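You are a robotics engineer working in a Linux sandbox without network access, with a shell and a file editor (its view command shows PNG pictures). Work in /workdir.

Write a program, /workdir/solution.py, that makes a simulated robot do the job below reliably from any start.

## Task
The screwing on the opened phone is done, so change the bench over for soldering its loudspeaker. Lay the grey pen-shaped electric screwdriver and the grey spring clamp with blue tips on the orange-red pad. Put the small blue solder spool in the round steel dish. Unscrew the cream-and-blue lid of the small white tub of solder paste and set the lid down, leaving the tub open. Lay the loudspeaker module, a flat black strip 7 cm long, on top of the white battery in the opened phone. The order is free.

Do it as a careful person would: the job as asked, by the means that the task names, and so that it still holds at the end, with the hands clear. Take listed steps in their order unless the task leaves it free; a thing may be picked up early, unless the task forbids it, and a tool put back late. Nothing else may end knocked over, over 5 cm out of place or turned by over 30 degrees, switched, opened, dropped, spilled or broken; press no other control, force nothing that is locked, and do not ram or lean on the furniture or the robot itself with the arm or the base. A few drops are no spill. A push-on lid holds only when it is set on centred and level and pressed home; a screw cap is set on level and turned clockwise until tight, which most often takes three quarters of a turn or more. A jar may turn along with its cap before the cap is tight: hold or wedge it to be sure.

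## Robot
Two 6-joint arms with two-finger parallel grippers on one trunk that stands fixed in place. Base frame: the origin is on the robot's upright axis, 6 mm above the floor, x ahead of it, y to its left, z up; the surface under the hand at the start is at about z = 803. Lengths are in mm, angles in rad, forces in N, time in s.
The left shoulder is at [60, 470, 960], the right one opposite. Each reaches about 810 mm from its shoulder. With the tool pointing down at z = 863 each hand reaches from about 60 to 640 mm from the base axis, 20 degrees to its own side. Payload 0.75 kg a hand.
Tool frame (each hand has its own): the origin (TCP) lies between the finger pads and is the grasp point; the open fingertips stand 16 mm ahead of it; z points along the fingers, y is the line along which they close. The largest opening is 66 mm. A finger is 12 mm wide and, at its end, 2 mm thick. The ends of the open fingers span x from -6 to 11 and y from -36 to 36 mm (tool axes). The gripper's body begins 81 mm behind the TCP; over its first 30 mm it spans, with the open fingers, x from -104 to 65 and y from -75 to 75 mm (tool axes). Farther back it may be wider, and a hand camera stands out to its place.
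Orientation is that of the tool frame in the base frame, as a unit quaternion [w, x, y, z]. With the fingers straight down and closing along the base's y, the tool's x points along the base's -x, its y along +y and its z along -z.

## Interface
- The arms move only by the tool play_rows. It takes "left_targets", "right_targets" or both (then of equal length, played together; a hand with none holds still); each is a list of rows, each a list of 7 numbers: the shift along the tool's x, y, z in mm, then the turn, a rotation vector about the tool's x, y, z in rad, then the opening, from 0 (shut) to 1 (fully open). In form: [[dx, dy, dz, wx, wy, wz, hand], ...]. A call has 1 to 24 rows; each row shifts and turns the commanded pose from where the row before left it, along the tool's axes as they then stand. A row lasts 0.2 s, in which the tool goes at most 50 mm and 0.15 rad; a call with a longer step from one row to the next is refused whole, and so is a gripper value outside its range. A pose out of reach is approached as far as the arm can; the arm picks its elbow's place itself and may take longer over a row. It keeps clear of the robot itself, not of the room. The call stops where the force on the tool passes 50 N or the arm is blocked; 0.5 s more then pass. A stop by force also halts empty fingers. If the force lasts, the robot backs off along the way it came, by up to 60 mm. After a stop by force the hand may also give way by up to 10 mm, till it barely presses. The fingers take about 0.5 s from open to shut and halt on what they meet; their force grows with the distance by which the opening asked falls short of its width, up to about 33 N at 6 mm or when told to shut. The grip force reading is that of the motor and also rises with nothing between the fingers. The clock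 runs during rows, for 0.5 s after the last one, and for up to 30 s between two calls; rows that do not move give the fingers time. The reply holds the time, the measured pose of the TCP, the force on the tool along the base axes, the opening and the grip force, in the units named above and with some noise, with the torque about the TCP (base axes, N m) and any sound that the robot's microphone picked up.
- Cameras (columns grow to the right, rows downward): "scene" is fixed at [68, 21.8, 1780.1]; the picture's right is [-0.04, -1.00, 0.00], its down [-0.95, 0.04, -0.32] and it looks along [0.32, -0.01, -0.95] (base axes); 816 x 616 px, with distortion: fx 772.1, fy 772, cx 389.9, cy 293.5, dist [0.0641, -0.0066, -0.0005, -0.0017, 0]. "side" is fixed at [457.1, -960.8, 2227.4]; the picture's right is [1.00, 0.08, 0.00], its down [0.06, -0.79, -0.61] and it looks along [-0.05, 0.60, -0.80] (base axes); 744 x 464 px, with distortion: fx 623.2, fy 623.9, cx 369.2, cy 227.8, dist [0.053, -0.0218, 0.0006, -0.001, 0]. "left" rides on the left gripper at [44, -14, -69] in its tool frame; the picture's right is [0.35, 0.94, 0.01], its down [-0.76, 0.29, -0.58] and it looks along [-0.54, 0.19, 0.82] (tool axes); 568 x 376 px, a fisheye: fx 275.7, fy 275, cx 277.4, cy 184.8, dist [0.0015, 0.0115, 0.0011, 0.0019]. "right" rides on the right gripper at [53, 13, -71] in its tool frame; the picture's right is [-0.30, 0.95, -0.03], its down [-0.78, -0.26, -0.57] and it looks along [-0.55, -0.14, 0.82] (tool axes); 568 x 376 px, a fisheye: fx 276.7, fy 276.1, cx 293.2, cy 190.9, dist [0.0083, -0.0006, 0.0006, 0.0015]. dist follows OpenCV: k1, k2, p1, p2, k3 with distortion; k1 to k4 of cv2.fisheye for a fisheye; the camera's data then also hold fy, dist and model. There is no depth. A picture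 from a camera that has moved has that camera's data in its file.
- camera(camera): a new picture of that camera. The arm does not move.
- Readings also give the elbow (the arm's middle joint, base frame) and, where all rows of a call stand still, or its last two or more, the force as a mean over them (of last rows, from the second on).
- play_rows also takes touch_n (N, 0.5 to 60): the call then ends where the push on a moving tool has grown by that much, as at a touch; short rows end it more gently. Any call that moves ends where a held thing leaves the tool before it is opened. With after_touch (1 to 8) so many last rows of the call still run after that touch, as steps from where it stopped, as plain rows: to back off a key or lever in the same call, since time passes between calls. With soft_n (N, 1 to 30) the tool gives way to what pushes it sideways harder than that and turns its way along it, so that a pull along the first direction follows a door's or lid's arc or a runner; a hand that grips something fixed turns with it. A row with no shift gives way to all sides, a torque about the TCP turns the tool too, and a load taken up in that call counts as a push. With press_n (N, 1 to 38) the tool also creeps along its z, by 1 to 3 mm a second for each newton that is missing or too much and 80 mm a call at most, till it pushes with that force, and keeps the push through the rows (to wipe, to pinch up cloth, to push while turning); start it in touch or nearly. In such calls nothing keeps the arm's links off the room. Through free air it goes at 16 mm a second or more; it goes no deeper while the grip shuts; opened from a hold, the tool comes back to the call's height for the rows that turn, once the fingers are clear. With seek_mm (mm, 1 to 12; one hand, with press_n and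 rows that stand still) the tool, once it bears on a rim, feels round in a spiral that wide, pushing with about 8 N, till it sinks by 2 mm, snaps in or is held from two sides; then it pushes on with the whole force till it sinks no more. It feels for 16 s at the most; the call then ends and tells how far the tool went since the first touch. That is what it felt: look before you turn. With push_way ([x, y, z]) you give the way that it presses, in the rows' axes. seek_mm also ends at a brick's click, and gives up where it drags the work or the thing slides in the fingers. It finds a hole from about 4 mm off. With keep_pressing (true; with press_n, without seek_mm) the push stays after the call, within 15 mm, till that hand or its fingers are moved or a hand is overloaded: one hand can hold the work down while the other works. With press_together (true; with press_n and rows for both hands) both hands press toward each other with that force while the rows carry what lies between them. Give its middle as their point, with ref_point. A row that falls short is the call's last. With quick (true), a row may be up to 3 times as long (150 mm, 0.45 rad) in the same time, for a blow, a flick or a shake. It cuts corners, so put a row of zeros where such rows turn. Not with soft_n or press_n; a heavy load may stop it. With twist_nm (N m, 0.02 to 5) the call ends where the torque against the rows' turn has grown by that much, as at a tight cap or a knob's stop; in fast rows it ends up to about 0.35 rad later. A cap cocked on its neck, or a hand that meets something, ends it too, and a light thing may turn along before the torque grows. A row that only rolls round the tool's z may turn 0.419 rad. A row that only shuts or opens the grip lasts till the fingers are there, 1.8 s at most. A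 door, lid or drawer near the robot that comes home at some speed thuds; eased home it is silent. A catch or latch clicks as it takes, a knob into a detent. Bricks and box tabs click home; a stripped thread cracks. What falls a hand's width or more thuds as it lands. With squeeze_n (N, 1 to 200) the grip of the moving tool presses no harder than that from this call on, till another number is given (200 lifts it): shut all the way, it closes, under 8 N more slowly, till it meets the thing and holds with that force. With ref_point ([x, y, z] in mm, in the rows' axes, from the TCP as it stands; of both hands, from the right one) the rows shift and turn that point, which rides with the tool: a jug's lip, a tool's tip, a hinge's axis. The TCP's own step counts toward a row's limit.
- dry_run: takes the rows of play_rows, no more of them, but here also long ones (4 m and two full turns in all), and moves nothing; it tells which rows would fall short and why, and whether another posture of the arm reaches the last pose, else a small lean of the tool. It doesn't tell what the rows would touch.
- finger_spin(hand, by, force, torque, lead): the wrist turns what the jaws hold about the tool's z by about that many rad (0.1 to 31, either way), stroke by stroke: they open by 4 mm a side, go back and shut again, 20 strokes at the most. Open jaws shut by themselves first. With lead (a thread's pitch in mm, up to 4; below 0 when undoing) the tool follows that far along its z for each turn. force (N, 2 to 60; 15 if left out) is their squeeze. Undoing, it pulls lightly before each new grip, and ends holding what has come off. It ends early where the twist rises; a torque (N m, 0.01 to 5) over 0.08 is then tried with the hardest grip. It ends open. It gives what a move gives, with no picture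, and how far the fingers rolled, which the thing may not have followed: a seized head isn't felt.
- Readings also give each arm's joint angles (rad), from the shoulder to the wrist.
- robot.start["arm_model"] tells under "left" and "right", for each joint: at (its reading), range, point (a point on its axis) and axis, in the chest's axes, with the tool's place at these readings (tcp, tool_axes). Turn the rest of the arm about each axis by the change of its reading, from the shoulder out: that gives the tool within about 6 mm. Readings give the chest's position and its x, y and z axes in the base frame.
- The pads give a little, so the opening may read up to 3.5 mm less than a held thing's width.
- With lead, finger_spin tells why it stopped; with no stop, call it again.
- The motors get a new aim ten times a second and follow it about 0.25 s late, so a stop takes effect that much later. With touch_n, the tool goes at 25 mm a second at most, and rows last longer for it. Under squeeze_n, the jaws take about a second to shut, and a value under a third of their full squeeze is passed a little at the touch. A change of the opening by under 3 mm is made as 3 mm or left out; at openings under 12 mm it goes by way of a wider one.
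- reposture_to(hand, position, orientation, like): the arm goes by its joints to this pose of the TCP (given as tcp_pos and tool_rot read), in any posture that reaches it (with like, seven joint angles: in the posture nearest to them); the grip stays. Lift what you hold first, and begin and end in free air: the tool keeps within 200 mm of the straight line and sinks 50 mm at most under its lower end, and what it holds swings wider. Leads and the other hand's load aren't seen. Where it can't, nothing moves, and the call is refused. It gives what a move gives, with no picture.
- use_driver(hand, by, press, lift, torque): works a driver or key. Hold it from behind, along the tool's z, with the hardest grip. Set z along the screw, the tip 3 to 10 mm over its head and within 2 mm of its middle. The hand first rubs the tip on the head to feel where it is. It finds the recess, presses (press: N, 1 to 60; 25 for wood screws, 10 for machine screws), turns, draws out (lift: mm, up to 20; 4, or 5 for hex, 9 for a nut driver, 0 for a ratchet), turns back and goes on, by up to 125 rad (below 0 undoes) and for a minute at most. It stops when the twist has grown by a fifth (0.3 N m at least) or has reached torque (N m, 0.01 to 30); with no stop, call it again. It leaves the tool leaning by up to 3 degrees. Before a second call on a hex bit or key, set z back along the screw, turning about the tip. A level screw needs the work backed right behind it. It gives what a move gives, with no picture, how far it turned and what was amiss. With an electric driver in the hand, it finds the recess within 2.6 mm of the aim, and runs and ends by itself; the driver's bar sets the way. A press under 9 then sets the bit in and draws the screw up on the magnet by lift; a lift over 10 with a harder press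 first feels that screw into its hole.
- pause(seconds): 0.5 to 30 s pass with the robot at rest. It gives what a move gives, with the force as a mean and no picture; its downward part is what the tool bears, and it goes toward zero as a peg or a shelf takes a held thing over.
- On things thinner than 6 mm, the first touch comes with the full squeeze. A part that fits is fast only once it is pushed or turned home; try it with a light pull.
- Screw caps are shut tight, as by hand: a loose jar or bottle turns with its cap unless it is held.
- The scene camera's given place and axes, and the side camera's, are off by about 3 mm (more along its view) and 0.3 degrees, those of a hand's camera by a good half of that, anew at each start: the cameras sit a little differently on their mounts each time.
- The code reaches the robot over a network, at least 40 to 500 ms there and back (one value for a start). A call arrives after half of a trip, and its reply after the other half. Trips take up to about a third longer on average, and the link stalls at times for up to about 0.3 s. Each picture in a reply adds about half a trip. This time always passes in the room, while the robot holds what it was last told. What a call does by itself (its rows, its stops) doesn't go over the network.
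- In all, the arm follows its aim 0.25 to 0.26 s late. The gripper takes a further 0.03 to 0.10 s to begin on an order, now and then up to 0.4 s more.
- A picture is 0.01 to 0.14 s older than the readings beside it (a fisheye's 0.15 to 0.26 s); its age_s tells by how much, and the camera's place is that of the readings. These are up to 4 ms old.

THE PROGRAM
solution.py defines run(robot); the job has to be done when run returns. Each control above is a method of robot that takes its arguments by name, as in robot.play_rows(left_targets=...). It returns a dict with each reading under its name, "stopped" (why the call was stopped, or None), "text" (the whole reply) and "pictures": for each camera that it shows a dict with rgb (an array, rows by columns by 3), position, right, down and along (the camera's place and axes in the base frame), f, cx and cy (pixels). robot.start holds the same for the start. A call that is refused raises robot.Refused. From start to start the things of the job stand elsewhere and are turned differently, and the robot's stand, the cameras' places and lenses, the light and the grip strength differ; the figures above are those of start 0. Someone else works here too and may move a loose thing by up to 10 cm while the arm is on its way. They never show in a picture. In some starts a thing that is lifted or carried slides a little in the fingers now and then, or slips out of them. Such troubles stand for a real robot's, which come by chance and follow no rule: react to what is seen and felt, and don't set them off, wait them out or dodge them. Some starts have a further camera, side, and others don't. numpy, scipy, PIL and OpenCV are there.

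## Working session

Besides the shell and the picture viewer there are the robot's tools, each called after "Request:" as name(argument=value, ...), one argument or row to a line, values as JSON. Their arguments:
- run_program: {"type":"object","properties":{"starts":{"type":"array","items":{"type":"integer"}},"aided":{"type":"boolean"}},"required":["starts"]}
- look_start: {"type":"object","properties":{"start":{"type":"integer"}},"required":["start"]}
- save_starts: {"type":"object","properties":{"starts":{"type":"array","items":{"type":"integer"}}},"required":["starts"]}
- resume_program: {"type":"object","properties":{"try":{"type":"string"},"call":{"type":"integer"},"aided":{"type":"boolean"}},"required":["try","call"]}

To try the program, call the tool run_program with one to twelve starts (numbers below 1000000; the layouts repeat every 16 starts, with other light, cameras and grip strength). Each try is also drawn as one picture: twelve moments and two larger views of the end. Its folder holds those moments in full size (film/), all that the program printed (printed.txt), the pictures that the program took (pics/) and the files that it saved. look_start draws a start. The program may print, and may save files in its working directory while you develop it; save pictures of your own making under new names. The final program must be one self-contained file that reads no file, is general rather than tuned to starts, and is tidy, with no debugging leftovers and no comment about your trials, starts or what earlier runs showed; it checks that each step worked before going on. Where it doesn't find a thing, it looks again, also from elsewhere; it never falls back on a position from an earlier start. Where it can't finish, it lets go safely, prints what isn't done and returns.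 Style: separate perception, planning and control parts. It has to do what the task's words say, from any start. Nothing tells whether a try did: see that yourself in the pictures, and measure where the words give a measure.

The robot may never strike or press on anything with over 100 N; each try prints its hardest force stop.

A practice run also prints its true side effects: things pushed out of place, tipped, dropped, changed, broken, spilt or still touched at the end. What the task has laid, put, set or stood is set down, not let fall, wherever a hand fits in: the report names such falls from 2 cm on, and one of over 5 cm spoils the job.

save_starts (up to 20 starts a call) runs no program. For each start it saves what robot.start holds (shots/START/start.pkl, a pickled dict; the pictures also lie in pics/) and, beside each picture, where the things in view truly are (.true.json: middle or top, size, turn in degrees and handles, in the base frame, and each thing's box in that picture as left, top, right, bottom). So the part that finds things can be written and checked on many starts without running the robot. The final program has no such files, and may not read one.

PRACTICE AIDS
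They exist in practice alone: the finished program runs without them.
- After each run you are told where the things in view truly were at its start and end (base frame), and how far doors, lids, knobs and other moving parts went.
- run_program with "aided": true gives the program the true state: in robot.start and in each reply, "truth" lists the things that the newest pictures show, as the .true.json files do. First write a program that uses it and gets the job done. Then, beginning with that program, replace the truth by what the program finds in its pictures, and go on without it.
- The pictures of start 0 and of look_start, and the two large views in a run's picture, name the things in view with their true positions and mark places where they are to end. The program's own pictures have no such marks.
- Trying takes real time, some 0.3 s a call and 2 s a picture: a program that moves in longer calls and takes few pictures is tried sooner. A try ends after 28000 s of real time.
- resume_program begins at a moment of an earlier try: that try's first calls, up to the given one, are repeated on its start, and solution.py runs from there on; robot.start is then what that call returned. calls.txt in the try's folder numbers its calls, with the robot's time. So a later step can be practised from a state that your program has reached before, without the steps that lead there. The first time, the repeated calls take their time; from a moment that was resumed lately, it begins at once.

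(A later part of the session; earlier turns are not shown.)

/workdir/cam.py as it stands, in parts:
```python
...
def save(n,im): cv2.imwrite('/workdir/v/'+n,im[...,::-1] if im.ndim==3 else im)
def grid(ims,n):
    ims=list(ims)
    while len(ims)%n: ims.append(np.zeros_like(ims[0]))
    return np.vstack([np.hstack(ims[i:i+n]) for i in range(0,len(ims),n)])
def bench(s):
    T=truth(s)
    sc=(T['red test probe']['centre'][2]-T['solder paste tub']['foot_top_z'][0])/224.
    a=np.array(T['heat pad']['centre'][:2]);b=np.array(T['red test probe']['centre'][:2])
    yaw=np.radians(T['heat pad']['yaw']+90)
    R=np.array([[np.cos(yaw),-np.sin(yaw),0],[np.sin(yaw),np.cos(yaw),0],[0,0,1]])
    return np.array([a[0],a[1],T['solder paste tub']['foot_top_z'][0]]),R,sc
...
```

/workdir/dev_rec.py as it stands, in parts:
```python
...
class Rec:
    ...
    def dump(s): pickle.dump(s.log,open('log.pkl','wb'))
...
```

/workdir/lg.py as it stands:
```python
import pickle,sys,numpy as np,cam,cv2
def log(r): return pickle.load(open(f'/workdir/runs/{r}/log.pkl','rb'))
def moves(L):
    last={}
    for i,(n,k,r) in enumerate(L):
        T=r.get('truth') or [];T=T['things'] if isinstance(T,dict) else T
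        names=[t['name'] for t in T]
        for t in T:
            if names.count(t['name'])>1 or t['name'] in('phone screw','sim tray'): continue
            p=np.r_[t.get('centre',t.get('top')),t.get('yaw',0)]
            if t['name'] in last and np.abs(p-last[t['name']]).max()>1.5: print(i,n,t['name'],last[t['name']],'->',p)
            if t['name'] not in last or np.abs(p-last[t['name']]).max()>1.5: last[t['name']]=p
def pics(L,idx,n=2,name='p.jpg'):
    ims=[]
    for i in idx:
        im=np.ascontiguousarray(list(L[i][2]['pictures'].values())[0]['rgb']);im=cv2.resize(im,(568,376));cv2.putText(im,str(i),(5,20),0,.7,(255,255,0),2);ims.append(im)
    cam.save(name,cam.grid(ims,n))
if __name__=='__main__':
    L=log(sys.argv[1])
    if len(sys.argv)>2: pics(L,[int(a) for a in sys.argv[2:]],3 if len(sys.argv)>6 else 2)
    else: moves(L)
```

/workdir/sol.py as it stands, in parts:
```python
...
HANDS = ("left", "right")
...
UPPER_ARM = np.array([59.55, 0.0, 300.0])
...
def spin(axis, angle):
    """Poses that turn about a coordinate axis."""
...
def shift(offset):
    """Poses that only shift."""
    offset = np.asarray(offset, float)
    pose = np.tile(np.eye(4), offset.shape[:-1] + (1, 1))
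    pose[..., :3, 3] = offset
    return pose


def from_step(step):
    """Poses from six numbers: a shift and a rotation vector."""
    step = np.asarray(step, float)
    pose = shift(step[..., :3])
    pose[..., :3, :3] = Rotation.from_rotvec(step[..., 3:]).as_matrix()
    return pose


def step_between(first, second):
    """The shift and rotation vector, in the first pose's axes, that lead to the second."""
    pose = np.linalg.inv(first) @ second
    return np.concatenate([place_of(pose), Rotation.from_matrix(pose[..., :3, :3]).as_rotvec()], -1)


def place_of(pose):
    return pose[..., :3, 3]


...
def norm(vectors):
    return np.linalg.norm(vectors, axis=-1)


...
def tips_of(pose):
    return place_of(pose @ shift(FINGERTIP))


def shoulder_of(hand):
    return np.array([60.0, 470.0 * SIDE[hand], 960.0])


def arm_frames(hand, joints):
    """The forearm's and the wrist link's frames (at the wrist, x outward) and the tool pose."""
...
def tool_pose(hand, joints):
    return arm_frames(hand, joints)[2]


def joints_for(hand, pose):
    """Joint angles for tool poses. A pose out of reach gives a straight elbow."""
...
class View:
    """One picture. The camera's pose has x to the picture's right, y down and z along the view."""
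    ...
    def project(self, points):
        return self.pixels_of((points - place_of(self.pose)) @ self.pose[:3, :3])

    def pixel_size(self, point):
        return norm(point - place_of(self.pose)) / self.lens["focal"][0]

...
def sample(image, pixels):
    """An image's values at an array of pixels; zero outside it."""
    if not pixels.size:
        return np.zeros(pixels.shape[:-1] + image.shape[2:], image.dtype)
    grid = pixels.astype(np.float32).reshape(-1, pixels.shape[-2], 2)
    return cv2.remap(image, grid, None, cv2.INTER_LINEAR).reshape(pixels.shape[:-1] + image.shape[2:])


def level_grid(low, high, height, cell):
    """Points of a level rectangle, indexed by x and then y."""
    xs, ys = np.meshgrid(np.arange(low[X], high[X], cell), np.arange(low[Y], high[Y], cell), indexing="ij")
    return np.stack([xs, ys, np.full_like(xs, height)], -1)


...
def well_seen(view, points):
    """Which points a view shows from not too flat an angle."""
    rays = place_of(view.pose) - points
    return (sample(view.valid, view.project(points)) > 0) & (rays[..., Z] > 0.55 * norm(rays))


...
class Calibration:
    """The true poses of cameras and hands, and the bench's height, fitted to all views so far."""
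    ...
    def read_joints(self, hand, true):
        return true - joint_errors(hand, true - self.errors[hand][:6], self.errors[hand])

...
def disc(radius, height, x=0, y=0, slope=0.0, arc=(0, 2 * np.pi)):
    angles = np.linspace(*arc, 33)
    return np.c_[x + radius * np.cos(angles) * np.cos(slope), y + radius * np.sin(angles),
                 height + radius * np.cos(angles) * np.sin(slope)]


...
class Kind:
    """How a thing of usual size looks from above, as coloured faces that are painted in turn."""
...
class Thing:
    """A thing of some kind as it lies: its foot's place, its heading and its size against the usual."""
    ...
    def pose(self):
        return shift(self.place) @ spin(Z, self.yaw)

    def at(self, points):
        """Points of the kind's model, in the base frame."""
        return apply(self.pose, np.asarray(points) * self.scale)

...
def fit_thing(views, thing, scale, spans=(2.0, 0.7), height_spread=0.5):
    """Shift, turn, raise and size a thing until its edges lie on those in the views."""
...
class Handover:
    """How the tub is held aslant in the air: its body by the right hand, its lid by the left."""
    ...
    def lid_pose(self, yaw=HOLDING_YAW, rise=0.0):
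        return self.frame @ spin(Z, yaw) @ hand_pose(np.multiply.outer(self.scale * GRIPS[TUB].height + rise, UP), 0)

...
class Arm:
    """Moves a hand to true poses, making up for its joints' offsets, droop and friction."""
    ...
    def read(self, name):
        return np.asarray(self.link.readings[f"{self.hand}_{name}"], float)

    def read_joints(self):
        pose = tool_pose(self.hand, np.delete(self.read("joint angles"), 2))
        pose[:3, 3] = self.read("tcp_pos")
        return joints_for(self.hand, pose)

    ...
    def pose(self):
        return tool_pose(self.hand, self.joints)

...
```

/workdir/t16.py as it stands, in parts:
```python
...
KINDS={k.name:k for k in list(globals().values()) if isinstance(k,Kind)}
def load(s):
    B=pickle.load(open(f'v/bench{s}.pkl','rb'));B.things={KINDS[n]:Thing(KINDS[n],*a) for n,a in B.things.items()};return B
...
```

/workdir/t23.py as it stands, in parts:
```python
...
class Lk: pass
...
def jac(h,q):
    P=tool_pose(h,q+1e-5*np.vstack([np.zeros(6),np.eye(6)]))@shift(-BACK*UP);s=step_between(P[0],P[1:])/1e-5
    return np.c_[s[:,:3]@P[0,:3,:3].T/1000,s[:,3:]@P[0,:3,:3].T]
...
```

```bash
cd /workdir && cat > t26.py <<'E'
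from t23 import *
import pickle
def raw(r,h):
    L=log(r);l=Lk();l.readings=L[0][2];a=Arm(l,h,Calibration());P0=tool_pose(h,a.read_joints());T=shift(place_of(P0))@spin(Y,np.pi);out=[];q0=a.read_joints()
    for i,(n,k,rr) in enumerate(L):
        if n=='camera': continue
        if rr['stopped'] or 'out of reach' in rr['text']: break
        l.readings=rr;rows=k.get(h+'_targets',[]);way=[T]
        for row in rows: T=T@from_step(row[:6]);way.append(T)
        q=a.read_joints()
        if len(rows)>3 and not np.any(np.array(rows)[-2:,:6]): out.append(dict(r=r,h=h,i=i,way=np.array(way),q0=q0,q=q,tau=-jac(h,q)@np.r_[a.force,a.read('torque')],g=float(a.read('grip_force')),z=tips_of(tool_pose(h,q))[2]))
        q0=q
    return out,step_between(P0,shift(place_of(P0))@spin(Y,np.pi))[3:]
RUNS=['011_start7','011_start1','009_start0','010_start1','010_start7']+[f'005_start{s}' for s in (1,2,3,4,5,7,8,9,10,12,14,15)]
if __name__=='__main__':
    A={(r,h):raw(r,h) for r in RUNS for h in HANDS};pickle.dump(A,open('v/raw.pkl','wb'))
    for k,(o,x) in A.items(): print(k,len(o),x*1e3)
E
export OMP_NUM_THREADS=1 OPENBLAS_NUM_THREADS=1; python3 t26.py
```

```text
('011_start7', 'left') 62 [  1.9 -13.4  -0.5]
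('011_start7', 'right') 46 [-12.  -11.3   5. ]
('011_start1', 'left') 39 [ 5.1 -9.   0. ]
('011_start1', 'right') 49 [-11.8  -8.2   1. ]
('009_start0', 'left') 40 [  6.2 -12.   -1.8]
('009_start0', 'right') 17 [-12.8  -6.9  -0.1]
('010_start1', 'left') 8 [ 5.1 -9.   0. ]
('010_start1', 'right') 7 [-11.8  -8.2   1. ]
('010_start7', 'left') 8 [  1.9 -13.4  -0.5]
('010_start7', 'right') 7 [-12.  -11.3   5. ]
('005_start1', 'left') 0 [ 5.1 -9.   0. ]
('005_start1', 'right') 0 [-11.8  -8.2   1. ]
('005_start2', 'left') 0 [ 8.5 -6.4 -1.3]
('005_start2', 'right') 0 [-9.1 -9.8  0. ]
('005_start3', 'left') 0 [  7.9 -10.8  -2. ]
('005_start3', 'right') 0 [-11.9  -6.4   0.1]
('005_start4', 'left') 0 [14.4 -7.9 -1. ]
('005_start4', 'right') 0 [ -9.3 -11.    2. ]
('005_start5', 'left') 0 [11.  -9.3 -0. ]
('005_start5', 'right') 0 [-8.5 -9.3  4.1]
('005_start7', 'left') 0 [  1.9 -13.4  -0.5]
('005_start7', 'right') 0 [-12.  -11.3   5. ]
('005_start8', 'left') 0 [  6.  -12.1  -0.1]
('005_start8', 'right') 0 [-13.6  -7.2   1. ]
('005_start9', 'left') 0 [  8.7 -12.9  -1.6]
('005_start9', 'right') 0 [ -7.2 -10.3   0.6]
('005_start10', 'left') 0 [ 9.5 -8.  -2. ]
('005_start10', 'right') 0 [-12.3  -9.2   2. ]
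('005_start12', 'left') 0 [ 6.8 -7.8 -1. ]
('005_start12', 'right') 0 [-10.3 -11.5   1. ]
('005_start14', 'left') 0 [  3.8 -10.9  -3.3]
('005_start14', 'right') 0 [-11.   -8.    0.5]
('005_start15', 'left') 0 [  9.9 -14.3  -2. ]
('005_start15', 'right') 0 [-11.5  -8.9   2.3]
```

```bash
cd /workdir && cat > t27.py <<'E'
from t23 import *
import pickle
A={k:v[0] for k,v in pickle.load(open('v/raw.pkl','rb')).items() if len(v[0])>10}
def loads(q):
    f,w,t=arm_frames('left',q);sh=shoulder_of('left')
    reach=norm((place_of(w)+60*t[...,:3,Z]-sh)[...,:2]);el=UPPER_ARM[X]*np.cos(q[...,1])+UPPER_ARM[Z]*np.sin(q[...,1])
    return (reach+.4*el)/500,(reach-el)/300
K=list(A);M=[(k,o) for k in K for o in A[k]]
def leads(x):
    out=[]
    for k,o in M:
        W=shift(x[3*K.index(k):][:3])@o['way'];J=joints_for(k[1],W);out.append(J)
    return out
J=leads(np.tile([0,0,5.],len(K)))
def final_run(j):
    # signed travel since the last reversal
    d=np.diff(j,axis=0);out=[]
    for c in d.T:
        c=c[np.abs(c)>1e-5][::-1]
        if not len(c): out.append(0);continue
        n=np.argmax(np.r_[np.sign(c)!=np.sign(c[0]),True]);out.append(c[:n].sum())
    return np.array(out)
F=np.array([final_run(j) for j in J]);ok=np.abs(F)>[.015,.06,.03,.03,.03,.03];S=np.sign(F)
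Q=np.array([o['q'] for k,o in M]);G1,G2=loads(Q);TAU=np.array([o['tau'] for k,o in M])
E=np.array([o['way'][-1] for k,o in M]);ki=np.array([K.index(k) for k,o in M]);left=np.array([k[1]=='left' for k,o in M])
def lead(x):
    W=shift(x.reshape(-1,3)[ki])@E;return (np.where(left[:,None],joints_for('left',W),joints_for('right',W))-Q)*1e3
def model(p):
    return np.c_[S[:,0]*p[0],p[1]+p[2]*G1+S[:,1]*(p[3]+p[4]*G1),p[5]+p[6]*G2+S[:,2]*(p[7]+p[8]*G2),S[:,3]*p[9],S[:,4]*p[10]+p[12],S[:,5]*p[11]]
def f(z): return np.r_[((lead(z[13:])-model(z[:13]))*ok*[1,1,1,.4,.7,.4]).ravel(),z[[1,5]]*.3]
z=least_squares(f,np.r_[np.zeros(13),np.tile([0,0,5.],len(K))],loss='soft_l1').x
print(z[:13]);print(z[13:].reshape(-1,3))
R=lead(z[13:])-model(z[:13])
for j in range(6): r=R[ok[:,j],j];print(j,len(r),r.std().round(1),np.percentile(r,[5,25,50,75,95]))
if len(sys.argv)>1:
  np.set_printoptions(precision=0)
  for n,(k,o) in enumerate(M):
    if k==K[int(sys.argv[1])]: print(o['i'],'F',np.clip(F[n,:5]*1e3,-99,99),'R',np.where(ok[n],R[n],np.nan)[:5],'tau',TAU[n,1:3]*10,int(G1[n]*100),int(Q[n,4]*100))
E
export OMP_NUM_THREADS=1 OPENBLAS_NUM_THREADS=1; python3 t27.py 4
```

```text
[  1.8   6.3 -22.   10.4   9.5   1.   -7.7   1.6   6.4   1.2   3.7   3.    2.7]
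[[ 2.1 -0.9  6.4]
 [ 1.7  0.5  7.6]
 [-0.2 -0.5  5.3]
 [ 0.3  0.4  8.6]
 [ 0.3 -0.3  5.8]
 [ 0.2 -0.7  7.2]]
0 85 11.4 [-3.3 -1.8 -0.1  3.6 12.5]
1 113 3.9 [-5.8 -1.7 -0.   1.9  5.6]
2 98 5.7 [-11.4  -2.7  -0.1   2.9   8.2]
3 60 14.1 [-15.8  -4.    0.7   7.5  23.4]
4 109 6.3 [-11.   -3.8   0.1   3.4   8.7]
5 106 12.7 [-20.5  -3.7   0.4   7.6  17.8]
1 F [-99. -99.  99.   1.  26.] R [ 2.  4. -6. nan nan] tau [-26.  15.] 43 141
4 F [ 99.  99. -99.   0. -99.] R [ 4.  0.  1. nan  0.] tau [ 16. -21.] 71 125
7 F [-99.  34.  99.   6. -99.] R [-3. nan  4. nan -4.] tau [17. 16.] 70 109
11 F [ 99.  99. -99.  -4. -19.] R [-1. -0. -1. nan nan] tau [ 16. -19.] 83 104
15 F [ 38. -53.  99.  99. -99.] R [-1. nan -0. -4. -1.] tau [-32.  17.] 76 47
18 F [  5.  99. -99. -99.  99.] R [nan -5.  5.  0. -4.] tau [ 18. -21.] 89 104
22 F [-99. -99. -66.   9.  99.] R [ 2. -3.  2. nan  0.] tau [-25. -22.] 44 143
41 F [ 99.  99. -99. -20. -99.] R [ 2.  2. -2. nan  2.] tau [ 15. -19.] 80 95
45 F [ 8.  4. -6. 16. -2.] R [nan nan nan nan nan] tau [ 18. -21.] 81 94
46 F [ -4. -38.  16.   0.   0.] R [nan nan nan nan nan] tau [-30.  14.] 80 94
47 F [ -1.  99.  30.  -7. -97.] R [nan  3. -2. nan  3.] tau [18. 16.] 82 85
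48 F [-2.  6.  2.  6. -1.] R [nan nan nan nan nan] tau [18.  9.] 82 84
49 F [  4. -37. -13.  -7.   9.] R [nan nan nan nan nan] tau [-30. -16.] 82 85
51 F [ -0. -75. -33.   0.  97.] R [nan -4.  1. nan -1.] tau [-36. -23.] 81 95
52 F [ 1. 46. 18.  1.  0.] R [nan nan nan nan nan] tau [18. 16.] 81 95
53 F [-99. -99.  99.   0. -56.] R [-2. -2. -0. nan  5.] tau [-32.  16.] 69 89
56 F [ -0.  99.  28.  -5. -99.] R [nan  3. nan nan  0.] tau [43. 24.] 71 80
57 F [ 7.  9.  4. -5. -5.] R [nan nan nan nan nan] tau [32. 24.] 71 79
59 F [  1. -99. -56.   5.  99.] R [nan -3. -1. nan  3.] tau [-30. -21.] 69 92
64 F [ 99.  99. -99.  -7.  99.] R [-3. -0. -1. nan -2.] tau [ 22. -19.] 106 111
68 F [ -6.  31. -10.   9. -34.] R [nan nan nan nan -1.] tau [ 21. -20.] 107 109
69 F [  0.  -0.  15. -11.  -0.] R [nan nan nan nan nan] tau [13. 13.] 107 108
70 F [  0. -37. -15.   7.  10.] R [nan nan nan nan nan] tau [-37. -19.] 107 109
71 F [  0.  70.  28.   2. -60.] R [nan  1. nan nan  3.] tau [22. 15.] 108 103
72 F [ 1.  3.  3. -6. 10.] R [nan nan nan nan nan] tau [18. 11.] 108 104
74 F [ -0. -72. -26.  -0.  50.] R [nan -6. nan nan -3.] tau [-42. -23.] 107 109
75 F [-0. -6. -4.  6.  2.] R [nan nan nan nan nan] tau [-43. -23.] 107 109
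77 F [ 40. -99.  99.  99. -99.] R [-2. -3.  3.  2. -0.] tau [-33.  17.] 79 42
98 F [  6. -39.  17.  23. -10.] R [nan nan nan nan nan] tau [-30.   7.] 78 42
99 F [-12. -27.  13. -40.  18.] R [ nan  nan  nan -15.  nan] tau [-47.  13.] 77 44
101 F [ 14.  66. -24.  23. -22.] R [nan  1. nan nan nan] tau [ 36. -11.] 79 43
104 F [ 3. -3. -5. -4.  3.] R [nan nan nan nan nan] tau [-26. -17.] 79 43
105 F [ -3.   1.  21.  24. -11.] R [nan nan nan nan nan] tau [-28.  15.] 79 42
106 F [  1.  -0. -17. -26.  12.] R [nan nan nan nan nan] tau [-29. -12.] 79 42
107 F [  3.  -0.  -6. -10.   4.] R [nan nan nan nan nan] tau [-26. -19.] 79 43
108 F [ -4.   1.  20.  33. -10.] R [nan nan nan 13. nan] tau [-25.  17.] 79 42
111 F [  7. -40.   5.  24. -10.] R [nan nan nan nan nan] tau [-39.  12.] 78 41
112 F [-16. -21.  11. -41.  18.] R [-10.  nan  nan   1.  nan] tau [-34.  15.] 77 43
114 F [-13. -29.  18. -49.  12.] R [nan nan nan -9. nan] tau [-34.  15.] 75 45
115 F [  7.  -6. -15. -10. -11.] R [nan nan nan nan nan] tau [-30. -18.] 75 45
```

```bash
cd /workdir && cat t16.py | head -40; cat cam.py | head -40; cat > t28.py <<'E'
from sol import *
import pickle,cam,sys,re
from lg import log
np.set_printoptions(suppress=True,linewidth=200,precision=1)
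def views(r):
    B=pickle.load(open(f'runs/{r}/bench.pkl','rb'));return B,[View(**v) for v in B['views']]
if __name__=='__main__':
  ims=[]
  for r in ('011_start1','011_start7'):
    B,V=views(r);v=[v for v,t in zip(V,B['tied']) if v.camera=='right' and not t][0]
    ims.append(cv2.resize(v.rgb[60:330,150:450],None,fx=2.5,fy=2.5,interpolation=cv2.INTER_CUBIC))
  cam.save('p.jpg',cam.grid(ims,2))
E
python3 t28.py
```

```text
from t11 import *
cv2.setNumThreads(1)
def bench_of(s):
    V=views(s);H=[v for v in V if v.camera in HANDS]
    B=Bench(Calibration(),[v for v in V if v.camera=='scene'][1],H[:2])
    for v in H[2:]: B.add(v)
    v=[v for v in V if v.camera=='scene'][1];v.valid[:]=1;B.find_fixtures([v]);o=''
    for k,n in((PHONE,'phone battery'),(DISH,'parts dish'),(SPOOL,'solder spool'),(TUB,'solder paste tub'),(DRIVER,'electric screwdriver'),(CLAMP,'spring clamp'),(SPEAKER,'loudspeaker module')):
        t0=time.time();t=B.locate(k,B.views[-1:]+B.views[:-1],least=.4);T=cam.truth(s)[n]
        o+=f" {k.name[:5]} {t.score:.2f} {norm((t.place-T.get('centre',T.get('top')))[:2]):.0f} {time.time()-t0:.0f}s" if t else f' {k.name} NONE'
    p=B.things[MICROSCOPE].at([20,-9,0])-cam.truth(s)['red test probe']['centre']
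    print(s,o,p[:2])
    B.things={k.name:(t.place,t.yaw,t.scale) for k,t in B.things.items()};pickle.dump(B,open(f'v/bench{s}.pkl','wb'))
KINDS={k.name:k for k in list(globals().values()) if isinstance(k,Kind)}
def load(s):
    B=pickle.load(open(f'v/bench{s}.pkl','rb'));B.things={KINDS[n]:Thing(KINDS[n],*a) for n,a in B.things.items()};return B
S=(1,2,3,4,5,7,8,9,10,12,14,15)
if __name__=='__main__':
    from multiprocessing import Pool
    with Pool(2) as P: P.map(bench_of,S)
import numpy as np, cv2, pickle, json
class Cam:
    def __init__(s,p):
        s.rgb=p.get('rgb'); s.pos=np.array(p['position'],float)
        R=np.array([p['right'],p['down'],p['along']],float)
        u,_,vt=np.linalg.svd(R); s.R=u@vt
        s.fx=p['f'];s.fy=p.get('fy',p['f']);s.cx=p['cx'];s.cy=p['cy'];s.d=np.array(p.get('dist',[0]*5),float);s.fish=p.get('model')=='fisheye'
    def project(s,P):
        Q=(np.asarray(P,float)-s.pos)@s.R.T
        x,y,z=Q[...,0],Q[...,1],Q[...,2]
        d=s.d
        if s.fish:
            r=np.hypot(x,y)+1e-9; t=np.arctan2(r,z); t2=t*t
            k=t*(1+t2*(d[0]+t2*(d[1]+t2*(d[2]+t2*d[3]))))/r
            a,b=x*k,y*k
        else:
            x=x/z;y=y/z;r2=x*x+y*y;k=1+r2*(d[0]+r2*(d[1]+r2*d[4]))
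            a=x*k+2*d[2]*x*y+d[3]*(r2+2*x*x); b=y*k+d[2]*(r2+2*y*y)+2*d[3]*x*y
        return np.stack([s.fx*a+s.cx,s.fy*b+s.cy],-1)
    def ortho(s,z,x0,x1,y0,y1,res=1.0):
        xs=np.arange(x1,x0,-res);ys=np.arange(y1,y0,-res)
        X,Y=np.meshgrid(xs,ys,indexing='ij')
        uv=s.project(np.stack([X,Y,np.full_like(X,z,dtype=float)],-1)).astype(np.float32)
        return cv2.remap(s.rgb,uv[...,0],uv[...,1],cv2.INTER_CUBIC)
def load(s): return pickle.load(open(f'/workdir/shots/{s}/start.pkl','rb'))
def truth(s):
    T={}
    import glob
    for k in [s]+[j for j in range(s%16,200,16) if j!=s]:
      for f in glob.glob(f'/workdir/shots/{k}/pics/*.true.json'):
        for t in json.load(open(f))['things']: T.setdefault(t['name'],t)
    return T
def save(n,im): cv2.imwrite('/workdir/v/'+n,im[...,::-1] if im.ndim==3 else im)
def grid(ims,n):
    ims=list(ims)
    while len(ims)%n: ims.append(np.zeros_like(ims[0]))
    return np.vstack([np.hstack(ims[i:i+n]) for i in range(0,len(ims),n)])
def bench(s):
    T=truth(s)
    sc=(T['red test probe']['centre'][2]-T['solder paste tub']['foot_top_z'][0])/224.
```

View /workdir/v/p.jpg

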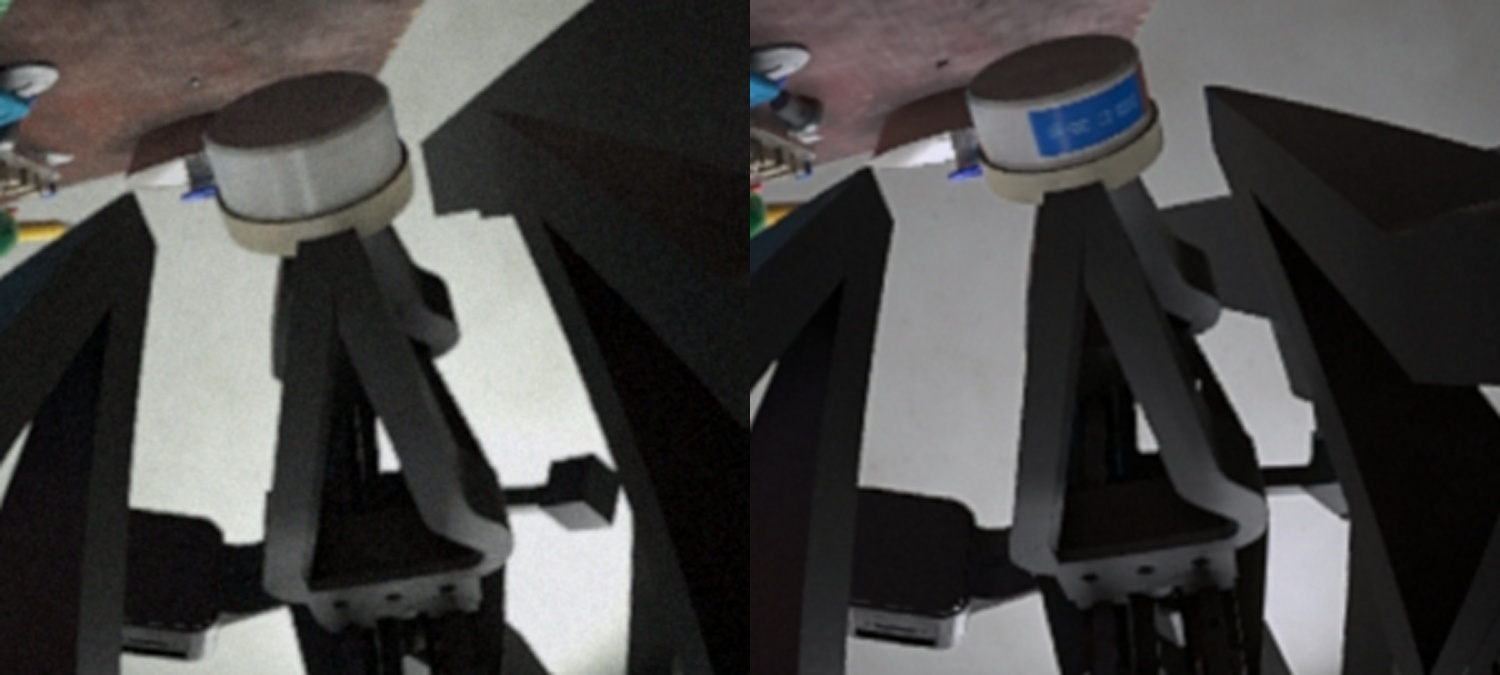

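```bash
cd /workdir && grep -h "locate tub" runs/011_start1/trace.txt | head -2;  grep -h "locate tub" runs/011_start7/trace.txt | head -2; cat > t29.py <<'E'
from t28 import *
class Lk: pass
FOOT=Kind("foot",[(None,disc(17.5,0))],[0],size_spread=0.01)
ims=[]
for r,i,s in (('011_start1',133,36.787/38.4),('011_start7',126,33.964/38.4)):
    B,V=views(r);v=[v for v,t in zip(V,B['tied']) if v.camera=='right' and not t][0]
    L=log(r);C=Calibration();C.errors.update(B['errors']);l=Lk();l.readings=L[0][2];a=Arm(l,'left',C);l.readings=L[i][2]
    F=a.pose@np.linalg.inv(Handover(np.eye(4),s).lid_pose());w=replace(v,pose=np.linalg.inv(F)@v.pose)
    print([ (t['name'],t.get('size')) for t in (L[0][2]['truth']['things'] if isinstance(L[0][2]['truth'],dict) else L[0][2]['truth']) if 'tub' in t['name']],s*35)
    im=cv2.resize(v.rgb[50:190,200:360],None,fx=4.5,fy=4.5,interpolation=cv2.INTER_CUBIC)
    def draw(t,c):
        for p in (w.project(t.at(np.vstack([disc(17.5,0),disc(19.2,14)[8:25],disc(19.2,21.5)[8:25]])))-[200,50]+.5)*4.5: cv2.circle(im,p.astype(int),1,c,-1)
    draw(Thing(FOOT,np.zeros(3),0,s),(255,0,0))
    for d in ([0,0,0],[0,3,0],[0,-3,0],[0,0,3],[0,0,-3],[3,3,3]):
        t=fit_thing([w],Thing(FOOT,np.array(d,float),0,s),s,(5,2,1),2.5);print(d,t.place,round(t.scale/s,3),round(t.score,2))
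        if not any(d): draw(t,(0,255,0))
    ims.append(im)
cam.save('p.jpg',cam.grid(ims,2))
E
python3 t29.py 2>&1 | grep -v Warn | tail -20
```

```text
40  locate tub ['s', 'r', 'r'] (array([308.7, 171.8, 777.5]), 265, 0.966, 0.89) 1.4s
117  locate tub ['l'] (array([309. , 171.9, 777.7]), 264, 0.958, 0.84) 0.3s
40  locate tub ['s', 'r', 'r'] (array([308.4, 198.9, 709.9]), 303, 0.885, 0.87) 1.5s
110  locate tub ['l'] (array([308.7, 199.4, 710. ]), 304, 0.884, 0.81) 0.4s
  return _methods._mean(a, axis=axis, dtype=dtype,
  ret = ret.dtype.type(ret / rcount)
[('solder paste tub', [34.0, 34.0, 17.0])] 33.52981770833333
Traceback (most recent call last):
  File "/workdir/t29.py", line 15, in <module>
    t=fit_thing([w],Thing(FOOT,np.array(d,float),0,s),s,(5,2,1),2.5);print(d,t.place,round(t.scale/s,3),round(t.score,2))
  File "/workdir/sol.py", line 737, in fit_thing
    return replace(best, score=score_in(views[0], best))
                               ~~~~~~~~^^^^^^^^^^^^^^^^
  File "/workdir/sol.py", line 714, in score_in
    return max(edges, 0) * np.sqrt(np.mean(colours) * np.min(colours))
                                                      ~~~~~~^^^^^^^^^
ValueError: zero-size array to reduction operation minimum which has no identity
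```

```bash
cd /workdir && sed -i 's/\[(None,disc(17.5,0))\]/[("not white",disc(17.5,0))]/' t29.py; python3 t29.py 2>&1 | grep -v Warn | tail -20
```

```text
[('solder paste tub', [34.0, 34.0, 17.0])] 33.52981770833333
[0, 0, 0] [ 2.2 -1.   1.2] 0.985 0.79
[0, 3, 0] [ 4.3 -1.3  1.9] 0.995 0.79
[0, -3, 0] [ 3.5 -1.2  1.7] 0.991 0.79
[0, 0, 3] [ 6.3 -1.5  2.7] 1.005 0.79
[0, 0, -3] [ 1.8 -1.   1. ] 0.981 0.79
[3, 3, 3] [ 6.6 -1.6  2.8] 1.004 0.79
[('solder paste tub', [31.0, 31.0, 16.0])] 30.956770833333334
[0, 0, 0] [ 4.1  2.2 -0.6] 0.983 0.85
[0, 3, 0] [ 5.   2.2 -0.3] 0.987 0.85
[0, -3, 0] [ 5.1  2.2 -0.3] 0.991 0.85
[0, 0, 3] [24.8  5.5 21.6] 0.96 0.48
[0, 0, -3] [ 2.1  2.5 -1.3] 0.975 0.85
[3, 3, 3] [24.4  5.6 21.3] 0.954 0.48
```

View /workdir/v/p.jpg

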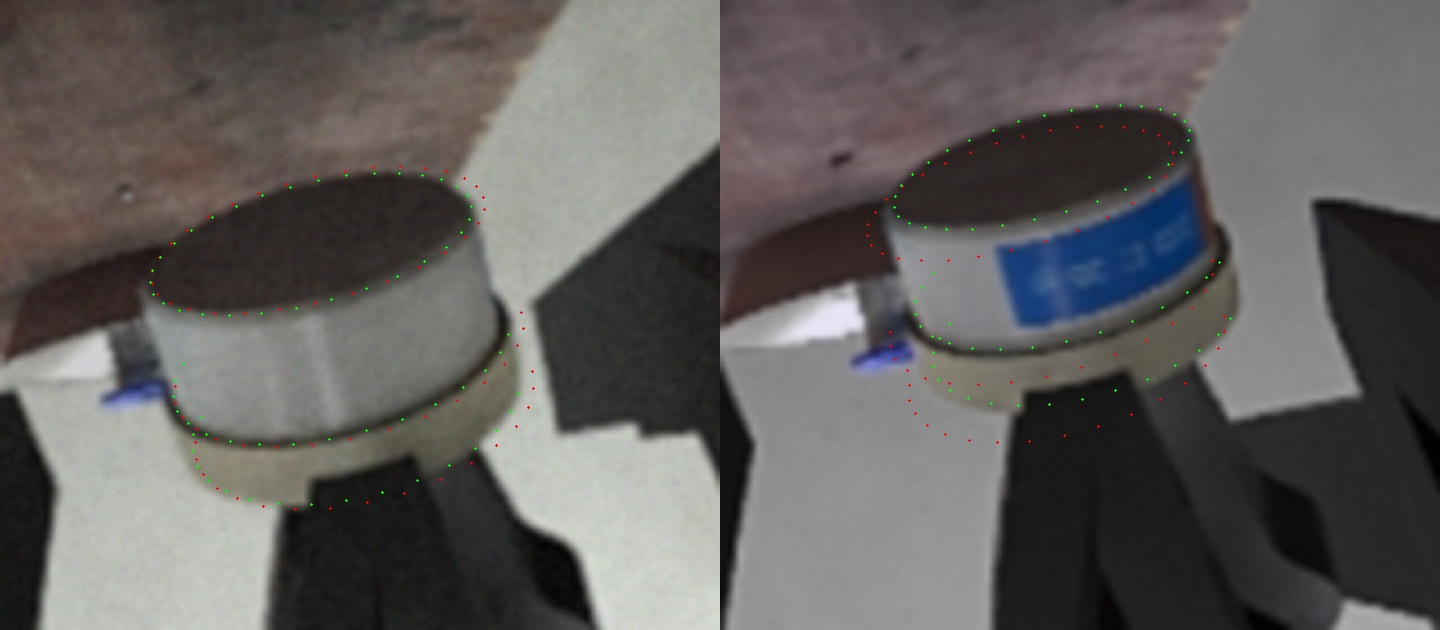

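```bash
cd /workdir && cat >> t27.py <<'E'
clean=(Q[:,4]>.55)&(TAU[:,1]<1.2+1.3*G1)&(np.abs(TAU[:,0])<.6)&np.array([not(o['g']>28 and o['i']>90 and k[1]=='left') for k,o in M])
ok&=clean[:,None]
z=least_squares(f,z,loss='soft_l1').x
print(z[:13]);print(z[13:].reshape(-1,3).T)
R=lead(z[13:])-model(z[:13])
for j in range(6): r=R[ok[:,j],j];print(j,len(r),r.std().round(1),np.percentile(r,[5,25,50,75,95]),[ (R[m,j]*S[m,j]).mean().round(1) for k in range(len(K)) for m in [ok[:,j]&(ki==k)]])
# play-operator prediction
p=z[:13];Es=[]
for n,(k,o) in enumerate(M):
    if not clean[n]: continue
    W=joints_for(k[1],shift(z[13:].reshape(-1,3)[ki[n]])@o['way']);q=o['q0']
    for w in W[1:]:
        g1,g2=loads(w);c=np.array([0,p[1]+p[2]*g1,p[5]+p[6]*g2,0,p[12],0])/1e3;b=np.abs([p[0],p[3]+p[4]*g1,p[7]+p[8]*g2,p[9],p[10],p[11]])/1e3
        q=np.clip(q,w-c-b,w-c+b)
    Es.append(np.r_[tips_of(tool_pose(k[1],o['q']))-tips_of(tool_pose(k[1],q)),len(W)<7])
Es=np.array(Es)
for m in (0,1): e=Es[Es[:,3]==m,:3];print(m,len(e),e.mean(0),e.std(0),np.percentile(norm(e),[50,75,90,100]))
E
export OMP_NUM_THREADS=1 OPENBLAS_NUM_THREADS=1; python3 t27.py | tail -12 | sed 's/np.float64//g'
```

```text
[  1.6   6.8 -22.2  11.    8.8   0.5  -2.2   3.1   4.6  -0.1   3.3   1.9  -1.4]
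[[ 0.9  1.2 -0.7  0.  -0.   0. ]
 [-0.2 -0.   0.1 -0.2  0.1 -1. ]
 [ 4.7  6.4  3.7  7.4  4.5  6.2]]
0 71 3.9 [-3.2 -2.5 -0.2  1.6  9. ] [(-0.3), (-0.2), (-0.8), (-0.7), (1.0), (-1.5)]
1 92 3.1 [-5.7 -1.8  0.1  1.4  3.5] [(-0.4), (1.0), (-1.2), (0.2), (1.3), (0.1)]
2 85 5.6 [-9.  -2.4 -0.1  2.7  7.4] [(-1.1), (2.4), (0.4), (-1.4), (-0.5), (-1.2)]
3 30 6.3 [-9.4 -3.1 -0.7  5.2 11.5] [(-7.2), (2.0), (-5.5), (-0.1), (1.0), (2.4)]
4 86 5.5 [-10.6  -3.2   0.    2.9   7.7] [(1.0), (1.1), (-0.5), (2.3), (-0.7), (-1.0)]
5 70 7.3 [-8.2 -3.6  0.7  5.8 15.3] [(2.9), (0.4), (3.7), (-4.3), (1.5), (-3.6)]
0 100 [-0.1  0.4 -0.3] [1.1 1.  1.3] [1.8 2.3 2.9 5.4]
1 70 [-0.2  0.4 -0.3] [1.3 1.  1.4] [1.7 2.6 3.4 5. ]
```

```bash
cd /workdir && cat >> t27.py <<'E'
idx=np.flatnonzero(clean);pr=[(a,a+1) for a in range(len(idx)-1) if idx[a+1]==idx[a]+1 and ki[idx[a]]==ki[idx[a+1]]]
d=np.array([norm(place_of(tool_pose(M[idx[b]][0][1],Q[idx[b]]))-place_of(tool_pose(M[idx[a]][0][1],Q[idx[a]]))) for a,b in pr]);pr=np.array(pr)
for lo,hi in((0,3),(3,10),(10,50),(50,999)):
    m=(d>=lo)&(d<hi);a,b=Es[pr[m,0],:3],Es[pr[m,1],:3];k=(a*b).sum()/(a*a).sum();print(lo,hi,m.sum(),'k',round(k,2),b.std(0),(b-k*a).std(0),(b-a).std(0))
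E
export OMP_NUM_THREADS=1 OPENBLAS_NUM_THREADS=1; python3 t27.py | tail -4
```

```text
0 3 26 k 0.83 [1.4 1.  1.3] [1.  0.8 1. ] [1.  0.8 1.1]
3 10 35 k 0.66 [1.2 1.  1.4] [0.8 0.9 1.1] [0.9 1.  1.2]
10 50 35 k 0.51 [1.2 0.8 1.1] [0.9 0.8 0.9] [1.  1.  1.2]
50 999 54 k 0.2 [1.1 1.1 1.3] [1.  1.1 1.3] [1.2 1.5 1.9]
```

```bash
cd /workdir && awk '$1>=63 && $1<=72' runs/011_start7/trace.txt | cut -c1-150; awk '$1>=200 && $1<=226' runs/011_start7/trace.txt | grep -v move| cut -c1-150; python3 - <<'E'
from lg import *
L=log('011_start7');I=[i for i,(n,k,r) in enumerate(L) if n=='camera' and i>=191 and k['camera']=='left'][:4];print(I);pics(L,I)
E
```

```text
63  move r 1 [400.3 -91.8 757.9] miss [ 1.5 -4.3  0.1] 0.5 F [-13.3 -13.5   3.2] w 66.0
65  add right [175.] h 709.8 [-0.1  0.3 -0.3  1.8 -0.2 -0.4] 1.4s
65  locate screwdriver ['r'] (array([390.9, -52.9, 710. ]), 283, 0.892, 0.75) 0.4s
65 approach screwdriver right cost 21 [25.   0.   4.1] yaw 0 pitch 12 goal [505.5 -29.  723.8]
67  move r 1 [397.9 -84.2 746. ] miss [-0.2 -0.4 -0. ] 0.4 F [-12.3 -13.3   5.3] w 24.1
70  move r 1 [399.  -75.3 717.8] miss [2.4 1.9 3.6] 0.7 F [ 7.4  5.1 11.1] w 24.1
71  grip (np.float64(16.59158279978139), 200.0, 'screwdriver') 14.0 29.9 [397.5 -76.7 717.5]
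72  move r 1 [397.9 -81.3 750.5] miss [-1.1  2.   1.2] 0.4 F [13.8 14.  -9.9] w 14.0
72 take 
205  add left [522.] h 709.4 [-0.  -0.1 -0.4 -0.5  1.3  0.3] 2.6s
205  locate loudspeaker ['l'] None 0.4s
205  locate loudspeaker ['l'] None 0.5s
208  locate microscope ['s'] (array([354.6, 107.6, 709.6]), 6, 0.871, 0.87) 0.3s
208  locate pad ['s'] (array([501.7,  27.4, 709.3]), 6, 0.887, 0.45) 0.3s
208  add scene [522.] h 709.4 [0. 0. 0. 0. 0. 0.] 0.6s
208  locate loudspeaker ['s'] (array([661.3, -32.7, 709.5]), 144, 0.916, 0.48) 2.8s
208 search loudspeaker
209  locate microscope ['s'] (array([354.5, 107.5, 709.5]), 6, 0.872, 0.86) 0.3s
209  locate pad ['s'] (array([501.6,  27.4, 709.3]), 6, 0.888, 0.45) 0.3s
209  add scene [522.] h 709.4 [0. 0. 0. 0. 0. 0.] 0.7s
209  locate phone ['s'] (array([328.8,  19. , 709.5]), 280, 0.88, 0.76) 0.3s
209  locate dish ['s'] (array([310. , 317.2, 709.3]), 1, 0.94, 0.64) 0.1s
209  locate spool ['s'] (array([308.4, 319.1, 711.2]), 9, 0.916, 0.85) 0.1s
209  locate screwdriver ['s'] (array([507.5, -29.5, 723.5]), 241, 0.889, 0.62) 0.4s
209  locate clamp ['s'] (array([471.2,  -1.5, 723.4]), 250, 0.865, 0.38) 0.6s
209  locate lid ['s'] (array([336.1, 249.1, 709.2]), 209, 0.877, 0.85) 0.4s
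209  locate open tub ['s'] (array([311.7, 196.9, 709.4]), 9, 0.891, 0.92) 0.1s
209  locate loudspeaker ['s'] (array([661.4, -32.7, 709.4]), 143, 0.916, 0.48) 0.3s
210  locate microscope ['s'] (array([354.5, 107.6, 709.5]), 6, 0.872, 0.86) 0.3s
210  locate pad ['s'] (array([501.5,  27.4, 709.4]), 6, 0.887, 0.45) 0.3s
210  add scene [522.] h 709.4 [0. 0. 0. 0. 0. 0.] 0.6s
210  locate phone ['s'] (array([328.8,  19. , 709.3]), 280, 0.88, 0.76) 0.3s
210  locate dish ['s'] (array([310. , 317.1, 709.5]), -6, 0.94, 0.64) 0.1s
210  locate spool ['s'] (array([308.3, 319.1, 711.1]), 19, 0.917, 0.85) 0.1s
210  locate screwdriver ['s'] (array([507.5, -29.5, 723.5]), 241, 0.889, 0.62) 0.4s
210  locate clamp ['s'] (array([471.2,  -1.6, 723.3]), 250, 0.856, 0.38) 0.5s
210  locate lid ['s'] (array([336. , 249. , 709.5]), 209, 0.875, 0.85) 0.4s
210  locate open tub ['s'] (array([311.8, 196.9, 709.3]), 9, 0.891, 0.92) 0.1s
210  locate loudspeaker ['s'] (array([661.4, -32.8, 709.5]), 144, 0.915, 0.48) 0.3s
[191, 205]
```

View /workdir/v/p.jpg

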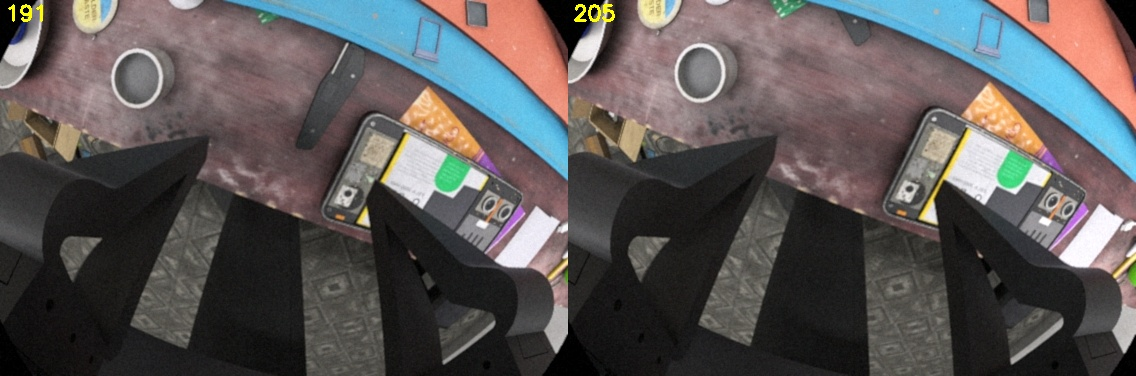

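```bash
cd /workdir && cat > t30.py <<'E'
from t16 import *
ims=[]
for s in S:
    B=load(s);t=B.things[KINDS[sys.argv[1]]];g=level_grid((-60,-105),(60,105),5,.55)[...,[1,0,2]]*[1,-1,1];g=t.at(g)
    v=max(B.views,key=lambda v:well_seen(v,g).mean()**3/v.pixel_size(t.place));im=sample(v.rgb,v.project(g)).copy();cv2.putText(im,str(s),(5,20),0,.7,(255,255,0),2);ims.append(im)
cam.save('p.jpg',cam.grid(ims,4))
E
python3 t30.py screwdriver
```

```text
(no output)
```

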